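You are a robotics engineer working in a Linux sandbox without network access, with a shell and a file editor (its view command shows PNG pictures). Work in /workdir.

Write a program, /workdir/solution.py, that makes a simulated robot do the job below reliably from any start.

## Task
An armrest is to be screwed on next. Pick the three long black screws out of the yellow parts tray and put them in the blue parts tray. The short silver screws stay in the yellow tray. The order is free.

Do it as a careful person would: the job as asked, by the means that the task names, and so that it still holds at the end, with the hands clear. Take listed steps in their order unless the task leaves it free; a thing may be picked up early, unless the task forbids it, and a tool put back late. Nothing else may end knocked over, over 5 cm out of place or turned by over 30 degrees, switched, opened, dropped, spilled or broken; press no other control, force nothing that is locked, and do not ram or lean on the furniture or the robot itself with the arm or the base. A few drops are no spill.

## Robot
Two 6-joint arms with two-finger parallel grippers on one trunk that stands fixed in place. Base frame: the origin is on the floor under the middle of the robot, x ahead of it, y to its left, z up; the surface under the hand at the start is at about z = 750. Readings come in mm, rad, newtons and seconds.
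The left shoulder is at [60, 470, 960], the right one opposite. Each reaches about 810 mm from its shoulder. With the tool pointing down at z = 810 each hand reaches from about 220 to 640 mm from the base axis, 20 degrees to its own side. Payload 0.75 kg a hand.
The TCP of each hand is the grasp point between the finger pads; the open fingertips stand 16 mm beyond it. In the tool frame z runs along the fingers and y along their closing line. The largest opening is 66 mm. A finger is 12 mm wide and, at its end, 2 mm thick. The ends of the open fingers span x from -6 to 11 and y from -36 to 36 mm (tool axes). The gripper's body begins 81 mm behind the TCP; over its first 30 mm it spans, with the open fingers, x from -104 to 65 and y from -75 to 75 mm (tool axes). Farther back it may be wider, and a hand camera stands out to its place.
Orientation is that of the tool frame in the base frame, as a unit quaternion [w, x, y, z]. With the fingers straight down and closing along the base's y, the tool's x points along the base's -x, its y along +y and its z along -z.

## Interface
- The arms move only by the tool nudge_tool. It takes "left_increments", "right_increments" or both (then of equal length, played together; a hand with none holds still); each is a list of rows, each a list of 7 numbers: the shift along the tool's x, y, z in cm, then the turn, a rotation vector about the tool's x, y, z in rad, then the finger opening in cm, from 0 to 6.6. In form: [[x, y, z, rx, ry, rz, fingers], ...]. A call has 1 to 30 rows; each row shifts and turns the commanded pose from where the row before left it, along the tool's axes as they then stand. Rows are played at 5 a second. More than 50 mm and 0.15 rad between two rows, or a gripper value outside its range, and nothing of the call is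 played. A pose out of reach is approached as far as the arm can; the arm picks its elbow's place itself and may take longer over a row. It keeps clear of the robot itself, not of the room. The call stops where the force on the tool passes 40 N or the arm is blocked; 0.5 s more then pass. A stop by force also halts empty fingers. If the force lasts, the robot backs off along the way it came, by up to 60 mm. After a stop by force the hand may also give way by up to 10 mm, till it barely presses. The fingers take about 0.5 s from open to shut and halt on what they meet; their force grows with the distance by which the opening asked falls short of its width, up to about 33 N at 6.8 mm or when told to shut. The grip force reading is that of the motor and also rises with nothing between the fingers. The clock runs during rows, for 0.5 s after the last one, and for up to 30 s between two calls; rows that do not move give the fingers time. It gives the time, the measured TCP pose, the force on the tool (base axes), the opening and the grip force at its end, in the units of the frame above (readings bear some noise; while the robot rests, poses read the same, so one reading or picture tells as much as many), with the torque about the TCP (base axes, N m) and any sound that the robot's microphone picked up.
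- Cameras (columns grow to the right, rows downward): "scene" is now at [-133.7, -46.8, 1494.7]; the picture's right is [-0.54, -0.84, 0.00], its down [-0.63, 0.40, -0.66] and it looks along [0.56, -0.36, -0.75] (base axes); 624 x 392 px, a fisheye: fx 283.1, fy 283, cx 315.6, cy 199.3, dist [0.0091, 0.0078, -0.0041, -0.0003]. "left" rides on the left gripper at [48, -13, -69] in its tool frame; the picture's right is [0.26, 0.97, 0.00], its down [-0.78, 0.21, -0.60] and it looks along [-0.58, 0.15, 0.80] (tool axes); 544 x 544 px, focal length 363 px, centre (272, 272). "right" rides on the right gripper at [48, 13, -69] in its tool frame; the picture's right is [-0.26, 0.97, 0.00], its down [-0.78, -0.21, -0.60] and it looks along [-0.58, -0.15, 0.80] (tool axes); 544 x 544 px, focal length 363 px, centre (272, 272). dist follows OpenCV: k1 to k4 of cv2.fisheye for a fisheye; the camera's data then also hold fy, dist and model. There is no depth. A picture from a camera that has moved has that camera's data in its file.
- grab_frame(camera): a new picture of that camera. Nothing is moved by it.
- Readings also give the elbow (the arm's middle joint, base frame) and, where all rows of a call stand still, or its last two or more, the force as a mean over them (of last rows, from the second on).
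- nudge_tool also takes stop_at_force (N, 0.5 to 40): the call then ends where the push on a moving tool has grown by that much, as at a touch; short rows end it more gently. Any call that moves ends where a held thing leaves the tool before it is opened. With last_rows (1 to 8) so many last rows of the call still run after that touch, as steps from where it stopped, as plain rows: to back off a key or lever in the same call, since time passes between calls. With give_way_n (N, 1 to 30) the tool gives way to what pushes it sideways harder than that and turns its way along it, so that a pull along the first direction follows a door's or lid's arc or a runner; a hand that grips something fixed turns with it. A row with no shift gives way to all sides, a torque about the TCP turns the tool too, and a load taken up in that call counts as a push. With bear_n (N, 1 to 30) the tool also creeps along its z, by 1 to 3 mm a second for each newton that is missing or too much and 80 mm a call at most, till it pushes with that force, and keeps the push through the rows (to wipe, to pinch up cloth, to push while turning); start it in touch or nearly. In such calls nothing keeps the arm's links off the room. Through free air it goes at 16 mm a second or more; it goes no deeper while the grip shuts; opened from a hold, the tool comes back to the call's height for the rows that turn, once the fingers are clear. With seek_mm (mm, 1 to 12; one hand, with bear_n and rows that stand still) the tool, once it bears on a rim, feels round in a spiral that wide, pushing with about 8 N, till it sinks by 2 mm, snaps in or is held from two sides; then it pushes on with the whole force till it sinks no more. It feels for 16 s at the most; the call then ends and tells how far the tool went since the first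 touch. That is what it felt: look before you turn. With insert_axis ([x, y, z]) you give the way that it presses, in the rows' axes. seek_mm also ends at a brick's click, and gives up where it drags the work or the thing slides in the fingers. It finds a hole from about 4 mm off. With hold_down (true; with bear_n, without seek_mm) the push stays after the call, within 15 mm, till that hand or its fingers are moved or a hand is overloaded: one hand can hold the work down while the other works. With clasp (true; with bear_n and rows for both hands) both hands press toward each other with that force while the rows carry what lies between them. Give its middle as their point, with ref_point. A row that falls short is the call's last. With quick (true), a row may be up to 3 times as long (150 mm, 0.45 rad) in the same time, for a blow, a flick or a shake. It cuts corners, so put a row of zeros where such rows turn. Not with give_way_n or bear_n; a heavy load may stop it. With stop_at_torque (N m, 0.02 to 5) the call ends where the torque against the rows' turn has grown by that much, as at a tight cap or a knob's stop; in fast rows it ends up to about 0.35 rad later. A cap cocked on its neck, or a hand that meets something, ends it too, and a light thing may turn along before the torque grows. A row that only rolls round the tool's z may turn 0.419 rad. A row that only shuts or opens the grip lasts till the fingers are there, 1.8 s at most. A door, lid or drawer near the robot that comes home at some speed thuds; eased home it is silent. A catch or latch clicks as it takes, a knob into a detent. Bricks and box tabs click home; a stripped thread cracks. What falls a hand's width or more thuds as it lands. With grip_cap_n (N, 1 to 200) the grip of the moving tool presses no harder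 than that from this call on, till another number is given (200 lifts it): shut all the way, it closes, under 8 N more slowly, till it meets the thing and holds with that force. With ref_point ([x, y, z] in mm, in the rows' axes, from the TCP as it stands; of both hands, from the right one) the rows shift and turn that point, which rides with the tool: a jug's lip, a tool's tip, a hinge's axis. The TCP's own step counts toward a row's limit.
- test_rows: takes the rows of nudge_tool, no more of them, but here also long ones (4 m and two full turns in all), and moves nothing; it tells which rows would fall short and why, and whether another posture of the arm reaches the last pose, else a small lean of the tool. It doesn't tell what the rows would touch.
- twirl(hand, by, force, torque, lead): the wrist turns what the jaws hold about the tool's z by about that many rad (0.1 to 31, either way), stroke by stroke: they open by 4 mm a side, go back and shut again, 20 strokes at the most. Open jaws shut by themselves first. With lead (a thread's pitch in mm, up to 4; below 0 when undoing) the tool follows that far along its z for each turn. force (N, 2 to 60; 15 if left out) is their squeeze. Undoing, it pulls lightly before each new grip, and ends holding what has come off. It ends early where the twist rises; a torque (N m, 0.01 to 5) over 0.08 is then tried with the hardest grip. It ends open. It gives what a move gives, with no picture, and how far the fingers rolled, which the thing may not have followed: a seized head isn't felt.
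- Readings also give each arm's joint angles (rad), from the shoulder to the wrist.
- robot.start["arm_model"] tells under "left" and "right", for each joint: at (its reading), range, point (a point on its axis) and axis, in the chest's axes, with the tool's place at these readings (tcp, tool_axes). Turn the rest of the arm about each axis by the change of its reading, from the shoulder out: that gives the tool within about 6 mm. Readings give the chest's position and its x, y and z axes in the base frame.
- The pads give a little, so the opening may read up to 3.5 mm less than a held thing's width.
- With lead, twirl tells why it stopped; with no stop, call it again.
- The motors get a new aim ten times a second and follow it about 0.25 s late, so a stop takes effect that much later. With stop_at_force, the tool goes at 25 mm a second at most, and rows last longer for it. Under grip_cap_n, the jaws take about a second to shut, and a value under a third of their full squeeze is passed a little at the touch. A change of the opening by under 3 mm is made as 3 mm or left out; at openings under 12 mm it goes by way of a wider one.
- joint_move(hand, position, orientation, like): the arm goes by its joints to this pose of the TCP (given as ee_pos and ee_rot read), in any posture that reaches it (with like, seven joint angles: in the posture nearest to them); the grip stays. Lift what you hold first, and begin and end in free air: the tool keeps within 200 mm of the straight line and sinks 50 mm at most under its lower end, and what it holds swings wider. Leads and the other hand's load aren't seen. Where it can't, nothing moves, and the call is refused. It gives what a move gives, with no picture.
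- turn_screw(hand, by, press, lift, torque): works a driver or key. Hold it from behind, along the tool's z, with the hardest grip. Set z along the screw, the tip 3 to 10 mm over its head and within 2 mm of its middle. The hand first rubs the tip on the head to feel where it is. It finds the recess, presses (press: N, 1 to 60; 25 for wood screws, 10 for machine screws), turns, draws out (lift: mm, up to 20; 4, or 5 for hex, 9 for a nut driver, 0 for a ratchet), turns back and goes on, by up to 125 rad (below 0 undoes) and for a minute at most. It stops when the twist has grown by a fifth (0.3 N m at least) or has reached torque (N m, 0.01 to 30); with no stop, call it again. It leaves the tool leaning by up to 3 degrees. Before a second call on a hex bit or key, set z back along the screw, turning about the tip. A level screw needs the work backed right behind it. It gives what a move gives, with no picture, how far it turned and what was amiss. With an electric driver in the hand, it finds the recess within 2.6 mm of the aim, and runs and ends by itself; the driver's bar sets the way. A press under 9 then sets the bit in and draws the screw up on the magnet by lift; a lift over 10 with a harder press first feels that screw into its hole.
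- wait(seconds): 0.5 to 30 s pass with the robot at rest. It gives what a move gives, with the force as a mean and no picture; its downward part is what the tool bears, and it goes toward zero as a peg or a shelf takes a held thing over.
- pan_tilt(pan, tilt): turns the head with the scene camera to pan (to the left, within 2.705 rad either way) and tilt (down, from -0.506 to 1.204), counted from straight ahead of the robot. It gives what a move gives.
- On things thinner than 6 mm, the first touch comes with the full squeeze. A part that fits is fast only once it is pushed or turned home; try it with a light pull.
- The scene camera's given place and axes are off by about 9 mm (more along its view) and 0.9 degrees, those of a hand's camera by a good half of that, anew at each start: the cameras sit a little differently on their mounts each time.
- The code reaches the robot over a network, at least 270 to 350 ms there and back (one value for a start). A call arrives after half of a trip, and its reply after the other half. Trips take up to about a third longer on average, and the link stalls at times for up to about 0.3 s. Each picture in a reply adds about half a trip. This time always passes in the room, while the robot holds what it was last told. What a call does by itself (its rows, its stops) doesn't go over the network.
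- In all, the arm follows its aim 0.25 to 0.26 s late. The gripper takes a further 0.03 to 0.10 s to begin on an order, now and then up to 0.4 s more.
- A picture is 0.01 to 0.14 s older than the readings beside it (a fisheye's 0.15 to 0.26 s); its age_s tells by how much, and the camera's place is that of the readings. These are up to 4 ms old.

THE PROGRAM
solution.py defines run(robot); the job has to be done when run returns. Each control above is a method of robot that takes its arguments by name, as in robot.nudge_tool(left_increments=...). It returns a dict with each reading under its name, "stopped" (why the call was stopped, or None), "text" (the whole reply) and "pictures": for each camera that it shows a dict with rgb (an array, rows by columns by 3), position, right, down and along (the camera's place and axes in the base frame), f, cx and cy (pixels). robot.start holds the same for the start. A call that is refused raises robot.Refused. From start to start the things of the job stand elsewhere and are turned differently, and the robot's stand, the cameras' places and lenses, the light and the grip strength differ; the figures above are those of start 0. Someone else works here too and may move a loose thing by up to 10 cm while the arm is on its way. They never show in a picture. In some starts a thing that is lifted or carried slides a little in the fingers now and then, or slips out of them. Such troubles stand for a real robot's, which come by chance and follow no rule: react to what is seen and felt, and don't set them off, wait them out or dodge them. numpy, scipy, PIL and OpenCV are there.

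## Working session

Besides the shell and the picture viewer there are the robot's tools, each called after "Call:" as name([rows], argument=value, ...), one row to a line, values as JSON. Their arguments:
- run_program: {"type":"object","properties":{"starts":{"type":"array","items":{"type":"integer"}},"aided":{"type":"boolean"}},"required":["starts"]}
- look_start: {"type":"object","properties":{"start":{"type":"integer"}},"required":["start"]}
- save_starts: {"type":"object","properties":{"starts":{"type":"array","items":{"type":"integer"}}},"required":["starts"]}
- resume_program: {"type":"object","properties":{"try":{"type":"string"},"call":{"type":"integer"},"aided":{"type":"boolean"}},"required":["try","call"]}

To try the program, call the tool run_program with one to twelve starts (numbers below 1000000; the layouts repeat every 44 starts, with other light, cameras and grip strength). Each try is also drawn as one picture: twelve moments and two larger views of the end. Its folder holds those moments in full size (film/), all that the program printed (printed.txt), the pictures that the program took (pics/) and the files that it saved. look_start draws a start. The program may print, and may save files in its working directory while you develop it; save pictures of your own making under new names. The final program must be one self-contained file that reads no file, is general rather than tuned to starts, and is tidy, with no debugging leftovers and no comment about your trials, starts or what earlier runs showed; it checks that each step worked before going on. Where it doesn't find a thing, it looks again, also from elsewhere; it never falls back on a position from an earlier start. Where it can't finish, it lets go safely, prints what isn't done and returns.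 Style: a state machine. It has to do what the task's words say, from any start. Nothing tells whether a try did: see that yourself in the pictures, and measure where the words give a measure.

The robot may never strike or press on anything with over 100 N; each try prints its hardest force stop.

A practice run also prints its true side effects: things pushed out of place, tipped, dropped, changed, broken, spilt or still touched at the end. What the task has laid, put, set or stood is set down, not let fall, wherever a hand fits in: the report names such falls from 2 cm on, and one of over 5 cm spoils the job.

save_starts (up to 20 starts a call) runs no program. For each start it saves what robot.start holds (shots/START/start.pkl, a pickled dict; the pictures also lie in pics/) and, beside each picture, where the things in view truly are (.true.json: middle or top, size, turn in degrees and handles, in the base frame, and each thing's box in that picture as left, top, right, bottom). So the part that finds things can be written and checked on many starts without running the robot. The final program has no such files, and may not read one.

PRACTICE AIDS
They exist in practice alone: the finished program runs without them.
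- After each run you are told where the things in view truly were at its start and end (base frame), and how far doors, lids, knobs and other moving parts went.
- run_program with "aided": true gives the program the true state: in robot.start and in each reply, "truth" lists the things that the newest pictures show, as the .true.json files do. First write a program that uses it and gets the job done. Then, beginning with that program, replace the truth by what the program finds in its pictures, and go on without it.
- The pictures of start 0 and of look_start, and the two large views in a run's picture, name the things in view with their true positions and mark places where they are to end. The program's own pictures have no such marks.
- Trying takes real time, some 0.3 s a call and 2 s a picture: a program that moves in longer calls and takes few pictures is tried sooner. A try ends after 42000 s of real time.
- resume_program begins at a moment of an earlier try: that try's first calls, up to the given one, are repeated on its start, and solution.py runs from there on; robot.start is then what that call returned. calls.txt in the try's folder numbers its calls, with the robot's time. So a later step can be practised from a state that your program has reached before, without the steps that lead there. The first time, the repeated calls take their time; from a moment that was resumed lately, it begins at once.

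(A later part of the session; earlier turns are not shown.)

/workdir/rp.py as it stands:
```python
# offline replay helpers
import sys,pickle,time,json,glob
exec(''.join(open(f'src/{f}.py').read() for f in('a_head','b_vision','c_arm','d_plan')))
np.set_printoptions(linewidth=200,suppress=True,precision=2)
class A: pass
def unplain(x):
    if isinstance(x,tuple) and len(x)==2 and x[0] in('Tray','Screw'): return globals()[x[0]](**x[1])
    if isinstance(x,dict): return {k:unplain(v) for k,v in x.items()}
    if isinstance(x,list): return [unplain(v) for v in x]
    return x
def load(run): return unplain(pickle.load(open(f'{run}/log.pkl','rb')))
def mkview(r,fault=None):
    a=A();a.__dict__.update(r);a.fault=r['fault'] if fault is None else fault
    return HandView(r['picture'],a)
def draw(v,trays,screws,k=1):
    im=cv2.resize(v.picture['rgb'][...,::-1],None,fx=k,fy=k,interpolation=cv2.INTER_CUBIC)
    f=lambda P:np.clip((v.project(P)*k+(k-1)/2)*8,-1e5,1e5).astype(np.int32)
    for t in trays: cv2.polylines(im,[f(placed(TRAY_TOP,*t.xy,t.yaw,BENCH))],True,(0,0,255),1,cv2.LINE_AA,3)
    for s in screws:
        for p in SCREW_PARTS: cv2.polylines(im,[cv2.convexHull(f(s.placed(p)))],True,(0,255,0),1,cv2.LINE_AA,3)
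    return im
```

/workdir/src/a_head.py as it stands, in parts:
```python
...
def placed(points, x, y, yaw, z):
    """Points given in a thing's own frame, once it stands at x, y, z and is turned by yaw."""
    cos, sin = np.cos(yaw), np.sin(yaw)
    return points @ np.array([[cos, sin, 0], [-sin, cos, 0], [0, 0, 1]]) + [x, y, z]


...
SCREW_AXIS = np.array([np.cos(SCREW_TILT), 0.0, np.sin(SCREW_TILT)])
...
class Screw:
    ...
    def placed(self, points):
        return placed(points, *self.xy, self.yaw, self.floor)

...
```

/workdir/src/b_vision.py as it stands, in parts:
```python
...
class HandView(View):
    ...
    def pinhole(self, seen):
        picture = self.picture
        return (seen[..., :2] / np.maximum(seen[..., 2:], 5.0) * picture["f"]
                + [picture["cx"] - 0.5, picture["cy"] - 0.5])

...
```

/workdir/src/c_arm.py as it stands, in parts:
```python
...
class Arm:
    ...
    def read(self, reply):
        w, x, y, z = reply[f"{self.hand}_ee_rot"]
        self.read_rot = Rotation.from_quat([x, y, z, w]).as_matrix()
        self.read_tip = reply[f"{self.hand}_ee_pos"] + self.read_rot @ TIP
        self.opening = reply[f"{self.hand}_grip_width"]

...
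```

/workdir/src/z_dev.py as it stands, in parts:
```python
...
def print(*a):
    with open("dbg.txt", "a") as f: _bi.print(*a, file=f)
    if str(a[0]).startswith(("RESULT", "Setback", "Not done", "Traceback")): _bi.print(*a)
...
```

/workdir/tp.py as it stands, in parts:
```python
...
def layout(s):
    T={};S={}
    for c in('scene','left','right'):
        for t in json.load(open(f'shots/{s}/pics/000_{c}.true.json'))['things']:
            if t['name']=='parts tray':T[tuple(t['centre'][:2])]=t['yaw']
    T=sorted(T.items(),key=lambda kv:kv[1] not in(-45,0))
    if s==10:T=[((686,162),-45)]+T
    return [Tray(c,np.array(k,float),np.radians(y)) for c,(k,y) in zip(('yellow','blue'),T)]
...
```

View /workdir/runs/008_start3/ov1.jpg

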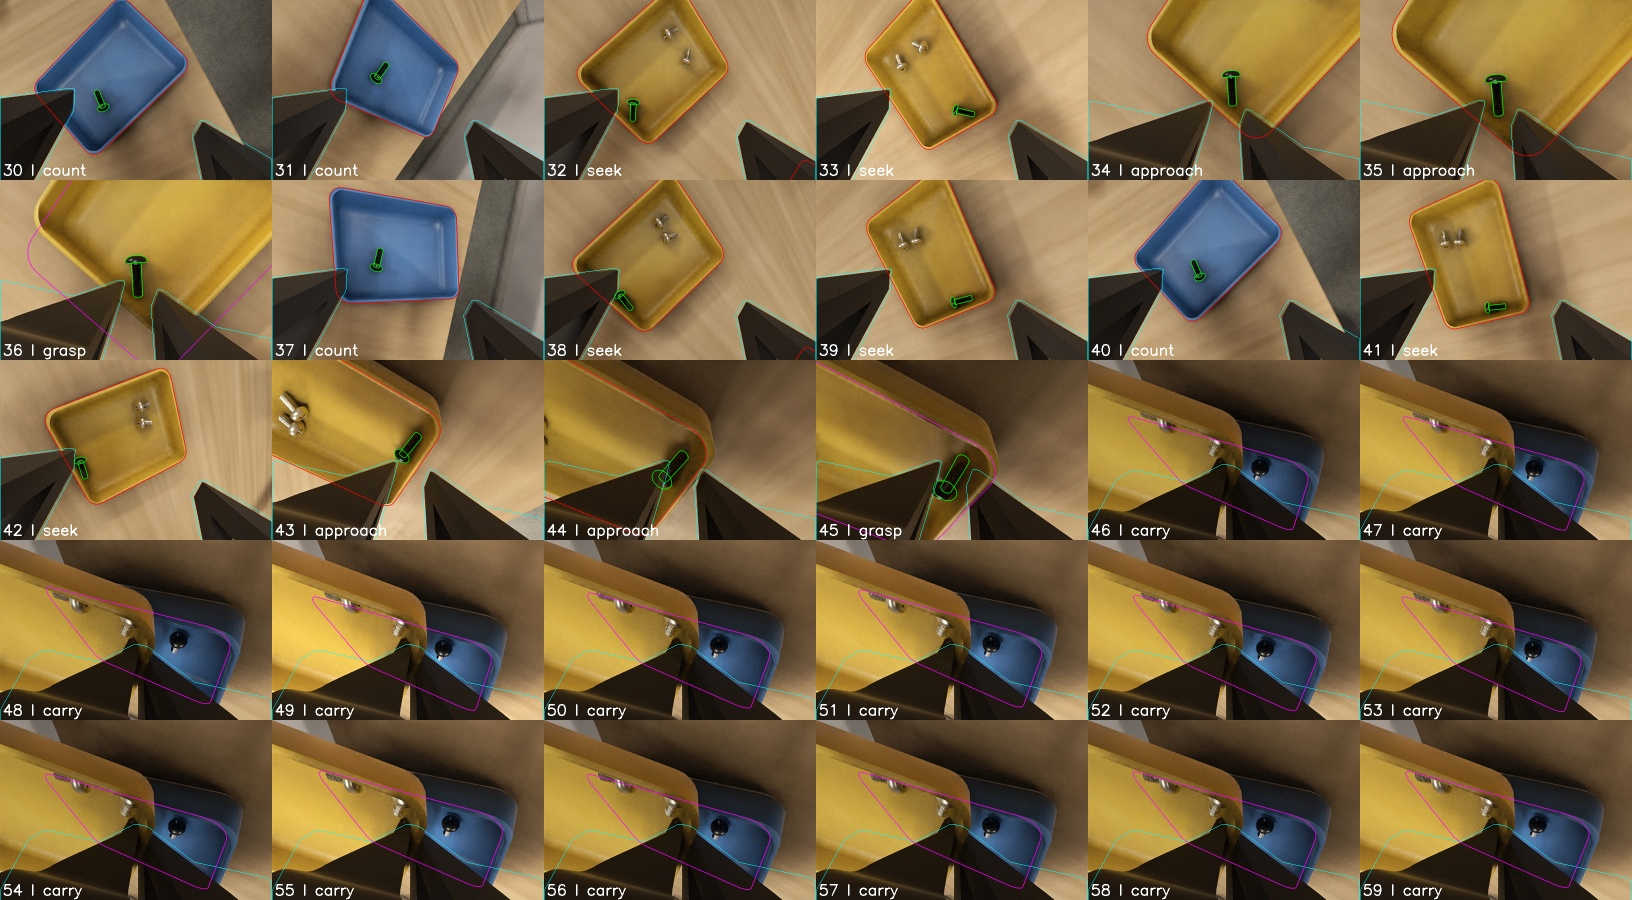

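```bash
cd /workdir && for s in 1 5 9 10 19; do echo "--- $s"; grep -E "== approach|TOUCH|offset|grip 0|Setback|STOP" runs/008_start$s/dbg.txt | awk '/== approach/{printf "\n%s %s %s l%s s%s D%s r%s |",$3,$5,$6,$(NF-6),$(NF-4),$(NF-2),$NF;p=1;next} /TOUCH/{if(p){sub(/.*err\(r,t,z\)/,"");sub(/rot.*/,"");printf "%s|",$0};p=0;next} /offset/{printf "%s|",$0;next} /grip/{printf " %s z%s",$4,$6;next} {printf " !!%s",substr($0,1,60)}'; echo; grep "look#" runs/008_start$s/dbg.txt | grep True | sed 's/.*dz //' | tr '\n' ' '; echo; done
```

```text
--- 1

right cost 3.5 l32 s2 D572 r0.1 | [ 3.  -0.1  3.7] |   offset [0.5 0.1 3.9] dz 3.6| 4.9 z760.3
right cost 7.2 l32 s32 D585 r1.6 | [3.4 0.3 8. ] |   offset [-0.7 -0.7  9.9] dz 8.7| 3.8 z763.5
right cost 7.9 l20 s11 D581 r1.0 | [2.8 1.  4.7] |   offset [ 0.6 -4.3  6. ] dz 6.7| 11.2 z762.7
-2.7 -4.1 11.7 6.8 7.3 4.3 11.6 8.5 8.6 9.3 -1.4 2.0 9.0 8.4 4.8 7.2 3.8 5.0 9.8 
--- 5

right cost 3.9 l32 s-8 D579 r2.8 | [ 2.1 -0.9  2.1] |   offset [-1.3 -0.4  2. ] dz 2.3| 4.9 z758.7
right cost 7.1 l32 s32 D583 r1.5 | [ 2.7 -0.6  4.3] |   offset [ 0.9 -0.6  3.9] dz 3.7| 4.7 z759.0
right cost 11.1 l20 s7 D585 r0.8 | [3.7 0.5 5.1] |   offset [ 4.8 -2.6  2.8] dz 4.7| 0.0 z756.5 !!Setback: the fingers shut on no screw.
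right cost 15.0 l36 s-16 D564 r2.4 | [2.2 0.7 1. ] |   offset [-0.7 -2.3  1.7] dz 1.1| 0.0 z759.5 !!Setback: the fingers shut on no screw.
right cost 7.8 l32 s23 D561 r0.2 | [ 1.8 -0.8  2.3] |   offset [2.5 0.1 1.9] dz 2.5| 4.3 z757.5 !!   STOP stopped in row 8 (right hand): the held thing left t !!Setback: the screw slipped out of the fingers.
1.9 1.3 1.2 2.8 3.5 2.4 1.4 0.9 1.5 2.1 1.7 0.9 1.7 1.0 -2.1 -2.6 2.1 0.5 0.8 1.6 1.5 1.7 0.9 1.0 2.3 1.5 0.6 
--- 9

left cost 0.0 l4 s0 D527 r1.0 | [0.1 0.1 0.2] |   offset [-0.4 -0.1  0.1] dz 0.2| 5.0 z754.6
right cost 0.0 l0 s0 D527 r0.4 | [0.3 1.2 0.2] |   offset [ 0.1 -1.6  0.4] dz 0.4| 5.0 z750.2
left cost 0.1 l4 s3 D493 r-0.5 | [-0.3  0.7  0.2] |   offset [-0.5 -1.6 -0.2] dz -0.1| 4.9 z754.1
right cost 0.0 l0 s0 D540 r1.4 | [-1.7  0.6 -2.2] |   offset [ 0.5  0.4 -2.2] dz -2.2| 4.3 z746.8
left cost 1.6 l28 s-1 D529 r-1.0 | [ 0.6 -0.1  1. ] |   offset [ 0.1 -1.1  1.7] dz 1.4| 9.7 z757.6
right cost 0.0 l0 s0 D539 r-0.4 | [ 1.1 -0.2  2. ] |   offset [-0.7  0.1  1.6] dz 1.6| 4.3 z752.0
6.7 2.2 0.3 0.2 0.2 1.6 1.4 1.7 6.2 1.0 1.2 0.6 0.3 -3.6 1.5 -3.6 -2.9 -0.4 2.3 6.7 1.6 6.7 6.6 6.7 -1.5 1.9 -0.9 3.5 3.8 1.6 2.2 6.8 
--- 10

left cost 5.9 l32 s19 D588 r1.9 | [2.6 0.3 4.4] |   offset [-0.9  0.6  4.9] dz 4.3| 4.8 z759.6
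left cost 11.0 l24 s-3 D587 r-2.5 | [ 4.6 -0.7  7.8] |   offset [-4.9  0.2  6.3] dz 7.8| 11.6 z760.1
left cost 11.8 l20 s-3 D580 r2.8 | [4.3 0.1 8.4] |   offset [-7.1 -0.2  6.6] dz 8.7| 10.8 z762.0
-1.9 -1.4 -1.7 2.5 3.1 2.9 2.5 2.2 2.6 -0.1 1.0 1.0 2.5 2.6 2.9 4.0 3.3 3.4 3.6 2.5 2.3 
--- 19

right cost 3.2 l36 s-14 D559 r2.8 | [2.5 0.5 2.1] |   offset [-1.3  0.4  2.2] dz 2.5| 4.8 z759.0
right cost 6.5 l32 s32 D578 r1.6 | [3.1 0.9 5.8] |   offset [0.6 0.  5.3] dz 4.5| 4.7 z759.1
right cost 8.5 l20 s11 D583 r1.1 | [1.8 0.8 4.9] |   offset [ 1.1 -2.5  5.3] dz 5.8| 4.9 z758.9
-2.6 -4.1 0.3 -0.1 -0.2 0.0 0.4 -1.4 0.4 0.8 2.8 1.7 -2.6 -1.6 0.5 -0.1 1.2 -0.4 -0.6 0.5 
```

View /workdir/runs/008_start5/ov0.jpg

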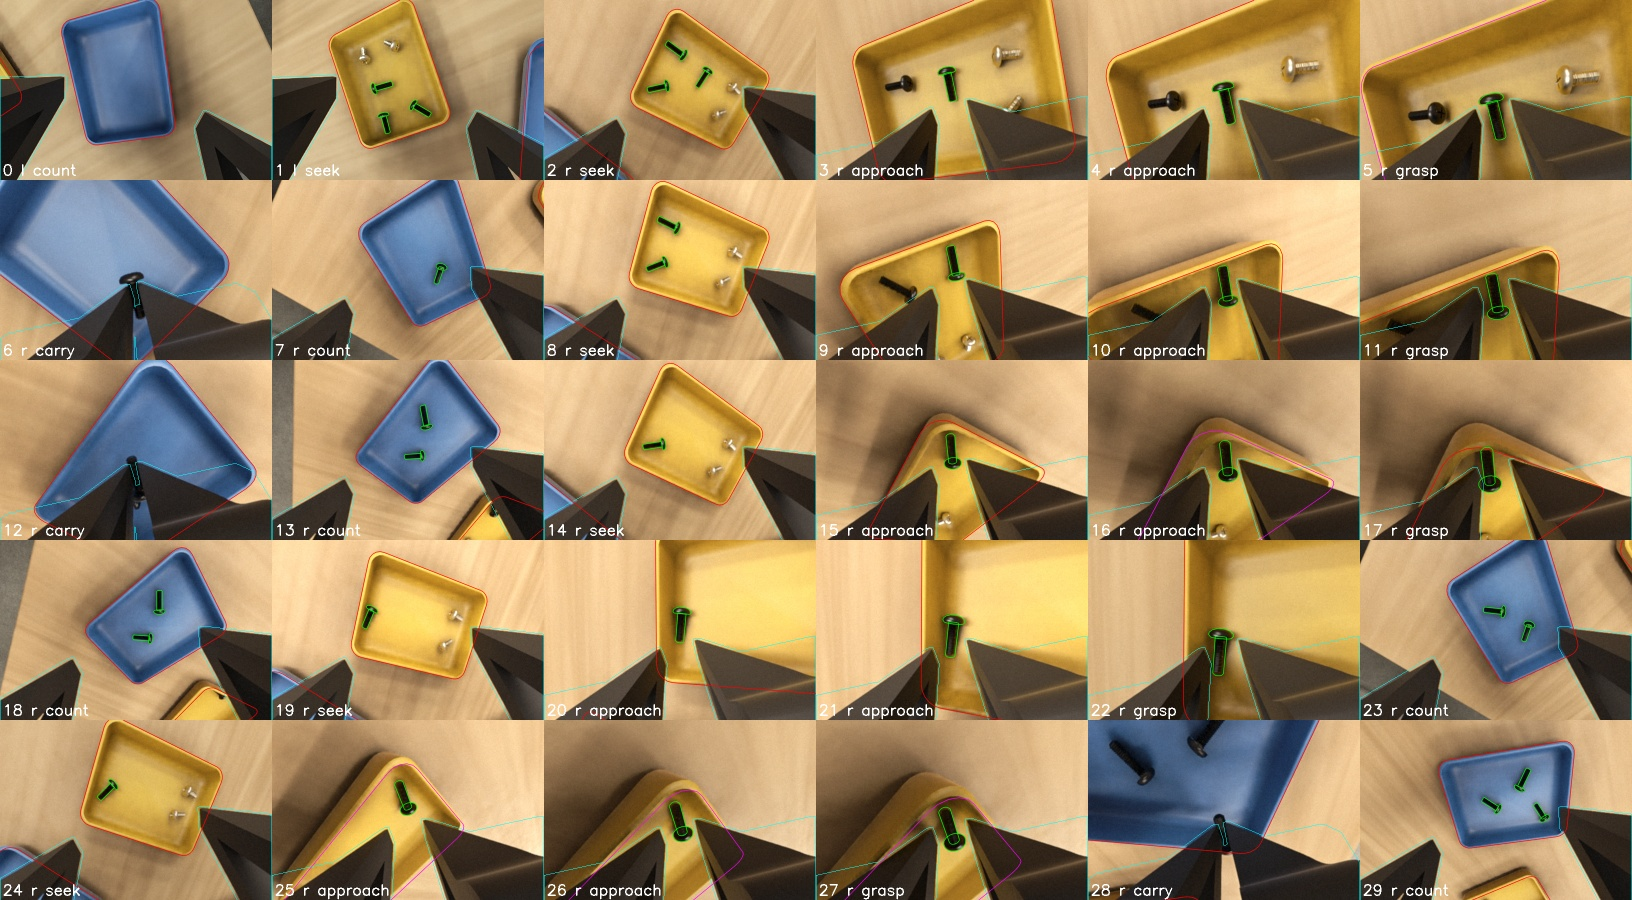

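```bash
cd /workdir && cat > t9.py <<'EOF'
exec(open('rp.py').read())
ims=[]
for run in ('008_start1','008_start9','008_start10','008_start3'):
    V=load('runs/'+run)['views']
    for i,r in enumerate(V[:46]):
        if r['holding'] and r['opening']>8:
            col=[]
            for q in (V[i-1],r):
                v=mkview(q);k=4;im=cv2.resize(v.picture['rgb'][...,::-1],None,fx=k,fy=k,interpolation=cv2.INTER_CUBIC)
                im=(255*(im/255.)**.55).astype(np.uint8)
                f=lambda P:(v.pinhole((P-v.camera_place)@v.camera_axes)*k+(k-1)/2).astype(np.int32)
                for sd in(-1,1):
                    cv2.polylines(im,[f(np.array([[x-3.5,sd*v.opening/2,z] for x,z in((-6,0),(11,0),(11,-10),(-6,-10))]))],True,(0,0,255),1)
                c=f(np.zeros(3))+[0,30];col.append(im[c[1]-230:c[1]+230,c[0]-190:c[0]+190])
            print(run,i,r['opening']);ims.append(np.vstack(col))
cv2.imwrite('a.png',np.hstack(ims))
EOF
python t9.py; grep -B8 -A3 "STOP" runs/008_start5/dbg.txt | cut -c1-150
```

```text
008_start1 19 11.2
008_start9 31 9.7
008_start10 12 11.6
008_start10 18 10.8
008_start3 11 11.3
   offset [2.5 0.1 1.9] dz 2.5
   grip 0.0 -> 4.3 z 757.5 F[-12 -10   6]
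   mv z794 D539 err(r,t,z) [-2.   0.6 -0.7] rot 0.4 lag38 F[19 16 -6]
== carry right t=193 
   mv z794 D508 err(r,t,z) [-0.4 -1.9  1.4] rot 0.3 lag38 F[13 15 -7]
   look#28 blue True [408.3 -91.3] -66.5 tilt [0.  1.2] dz 1.0
== set_down right t=196 cost 0.6 tip [411.9 -47.8 758.9] lean 12 side 4 D 511 roll -0.1
   mv z775 D508 err(r,t,z) [ 0.7 -0.4  1.8] rot 0.4 lag-2 F[3 5 5]
   STOP stopped in row 8 (right hand): the held thing left the tool; the commanded pose is now the measured one
Setback: the screw slipped out of the fingers.
== locate right t=201 
   mv z836 D503 err(r,t,z) [ 0.8 -0.2  7.3] rot 0.8 lag38 F[12 15 -5]
```

View /workdir/a.png

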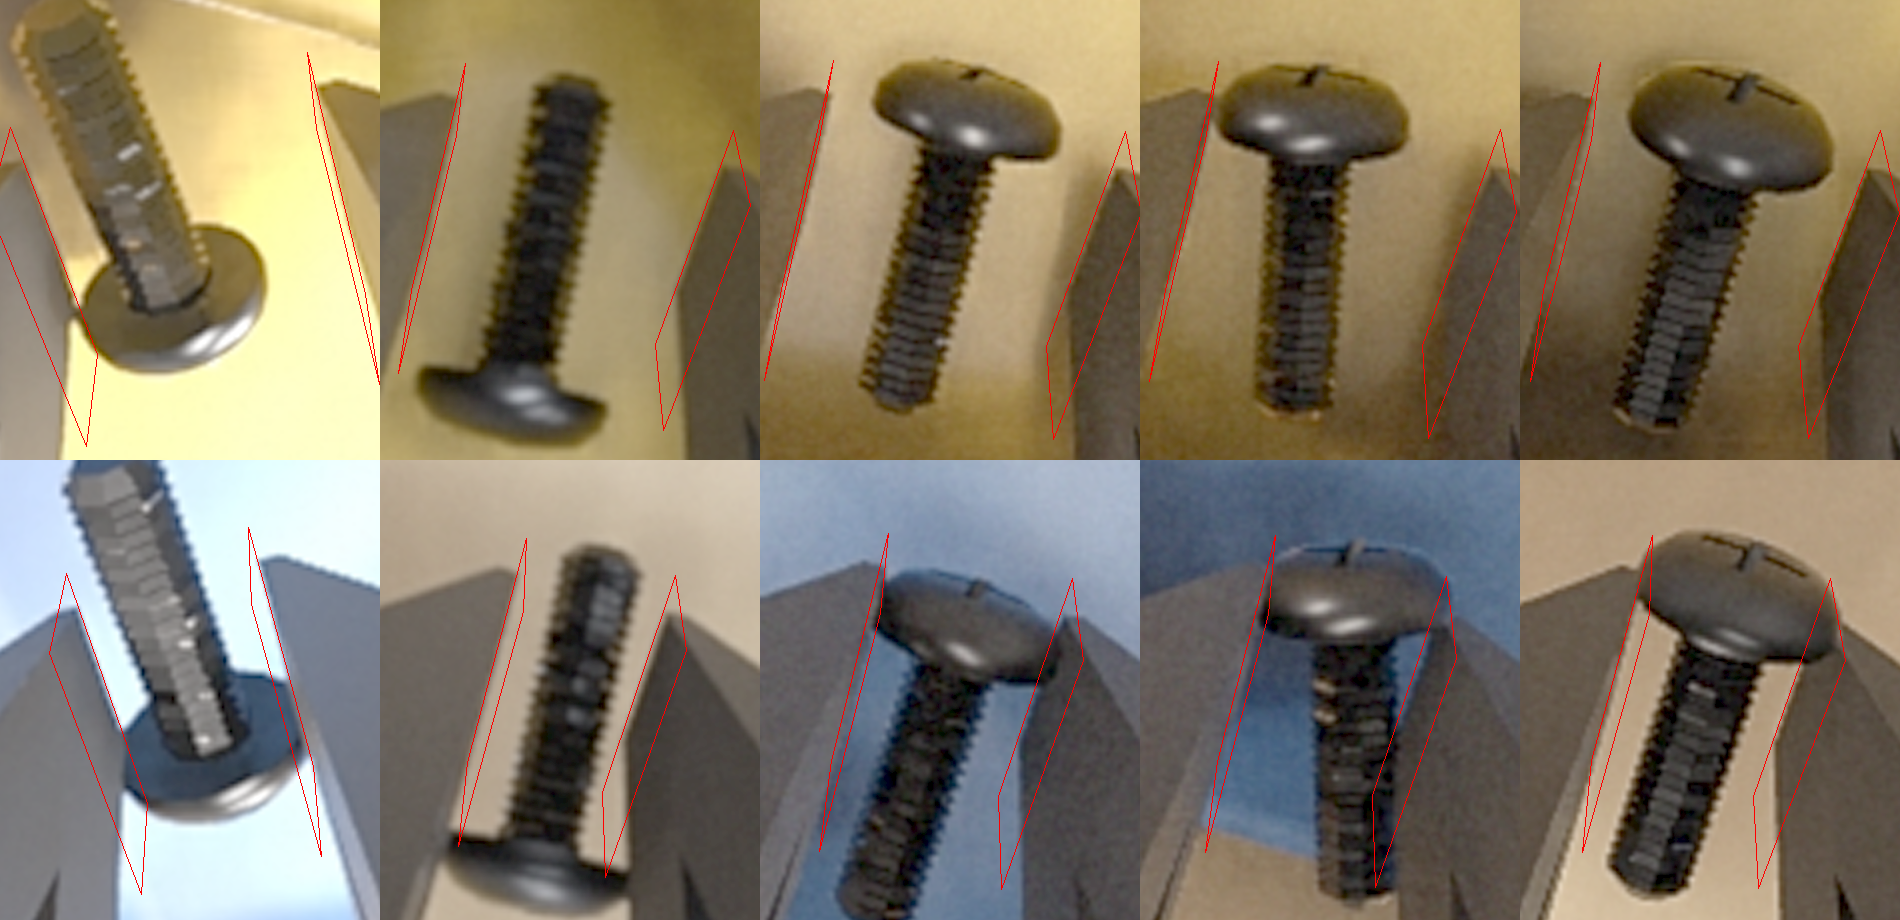

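```bash
cd /workdir && cat > t10.py <<'EOF'
exec(open('rp.py').read())
import tp
acc={}
for s in range(44):
    if s==10: continue
    Y,B=tp.layout(s)
    for c in('scene','left','right'):
        for t in json.load(open(f'shots/{s}/pics/000_{c}.true.json'))['things']:
            if t['name']=='long screw':
                l=placed(np.r_[np.array(t['centre'][:2])-Y.xy,0],0,0,-Y.yaw,0)[:2];acc.setdefault(round(t['yaw']-np.degrees(Y.yaw)),[]).append(l)
for k,v in acc.items(): print(k,len(v),np.mean(v,0),np.std(v,0))
for run in sorted(glob.glob('runs/00[78]*')):
    for i,r in enumerate(load(run)['views'][:6]):
        Y=r['trays']['yellow']
        if r['subject']=='yellow' and r['state']!='grasp':
            print(run[5:],i,r['hand'][0],r['state'],r['ok'],*(f"{placed(np.r_[s.placed(2*SCREW_AXIS)[:2]-Y.xy,0],0,0,-Y.yaw,0)[:2]} {np.degrees(s.yaw-Y.yaw)%360:.0f}" for s in sorted(r['screws'],key=lambda s:(s.yaw-Y.yaw+.5)%6.283)))
EOF
python t10.py
```

```text
-63 105 [-42.5  21.6] [0.4 0.4]
-16 102 [-42.  -21.6] [0.3 0.4]
31 90 [-2.  11.5] [0.4 0.5]
007_start7 1 l seek True [-42.3  21.9] 353 [-41.8 -21.3] 40 [-1.7 11.9] 87
007_start7 2 r seek True [-42.2  21.5] 354 [-41.8 -21.8] 40 [-1.7 11.4] 87
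007_start7 3 r approach True [-1.8 11.8] 87
007_start7 4 r approach False [-2.1 11.9] 87
008_start1 1 l seek True [-42.2  21.7] 353 [-41.9 -21.4] 40 [-1.9 11.6] 87
008_start1 2 r seek True [-43.9  22.4] 353 [-43.5 -23. ] 40 [-1.7 12. ] 87
008_start1 3 r approach True [-2.  12.5] 87
008_start1 4 r approach False [-1.9 13.5] 87
008_start10 1 l seek True [-42.5  21.7] 355 [-42.2 -20.9] 39 [-2. 12.] 87
008_start10 2 l seek True [-42.3  21.7] 353 [-41.9 -21.5] 40 [-1.9 11.7] 87
008_start10 3 l approach True [-1.9 11.4] 86
008_start10 4 l approach True [-2.2 11.3] 87
008_start19 1 l seek True [-42.3  21.7] 352 [-41.8 -21.7] 39 [-1.9 11.6] 86
008_start19 2 r seek True [-42.2  21.6] 353 [-41.7 -21.6] 40 [-1.8 11.6] 87
008_start19 3 r approach True [-2.  11.6] 89
008_start19 4 r approach True [-1.2 11.5] 88
008_start3 1 l seek True [-42.3  21.8] 353 [-42.  -21.3] 39 [-1.9 11.8] 87
008_start3 2 l approach True [-1.8 11.4] 86
008_start3 3 l approach True [-2.4 11.3] 86
008_start5 1 l seek True [-42.2  21.8] 352 [-41.6 -21.5] 40 [-1.8 11.7] 86
008_start5 2 r seek True [-42.4  21.5] 354 [-41.6 -21.9] 41 [-1.6 11.6] 89
008_start5 3 r approach True [-1.7 11.6] 88
008_start5 4 r approach True [-1.1 11.4] 88
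008_start9 1 l seek True [-42.5  21.5] 353 [-42.  -21.7] 40 [-1.9 11.6] 88
008_start9 2 l approach True [-2.1 11.2] 87
008_start9 3 l approach True [-1.5 11.2] 87
```

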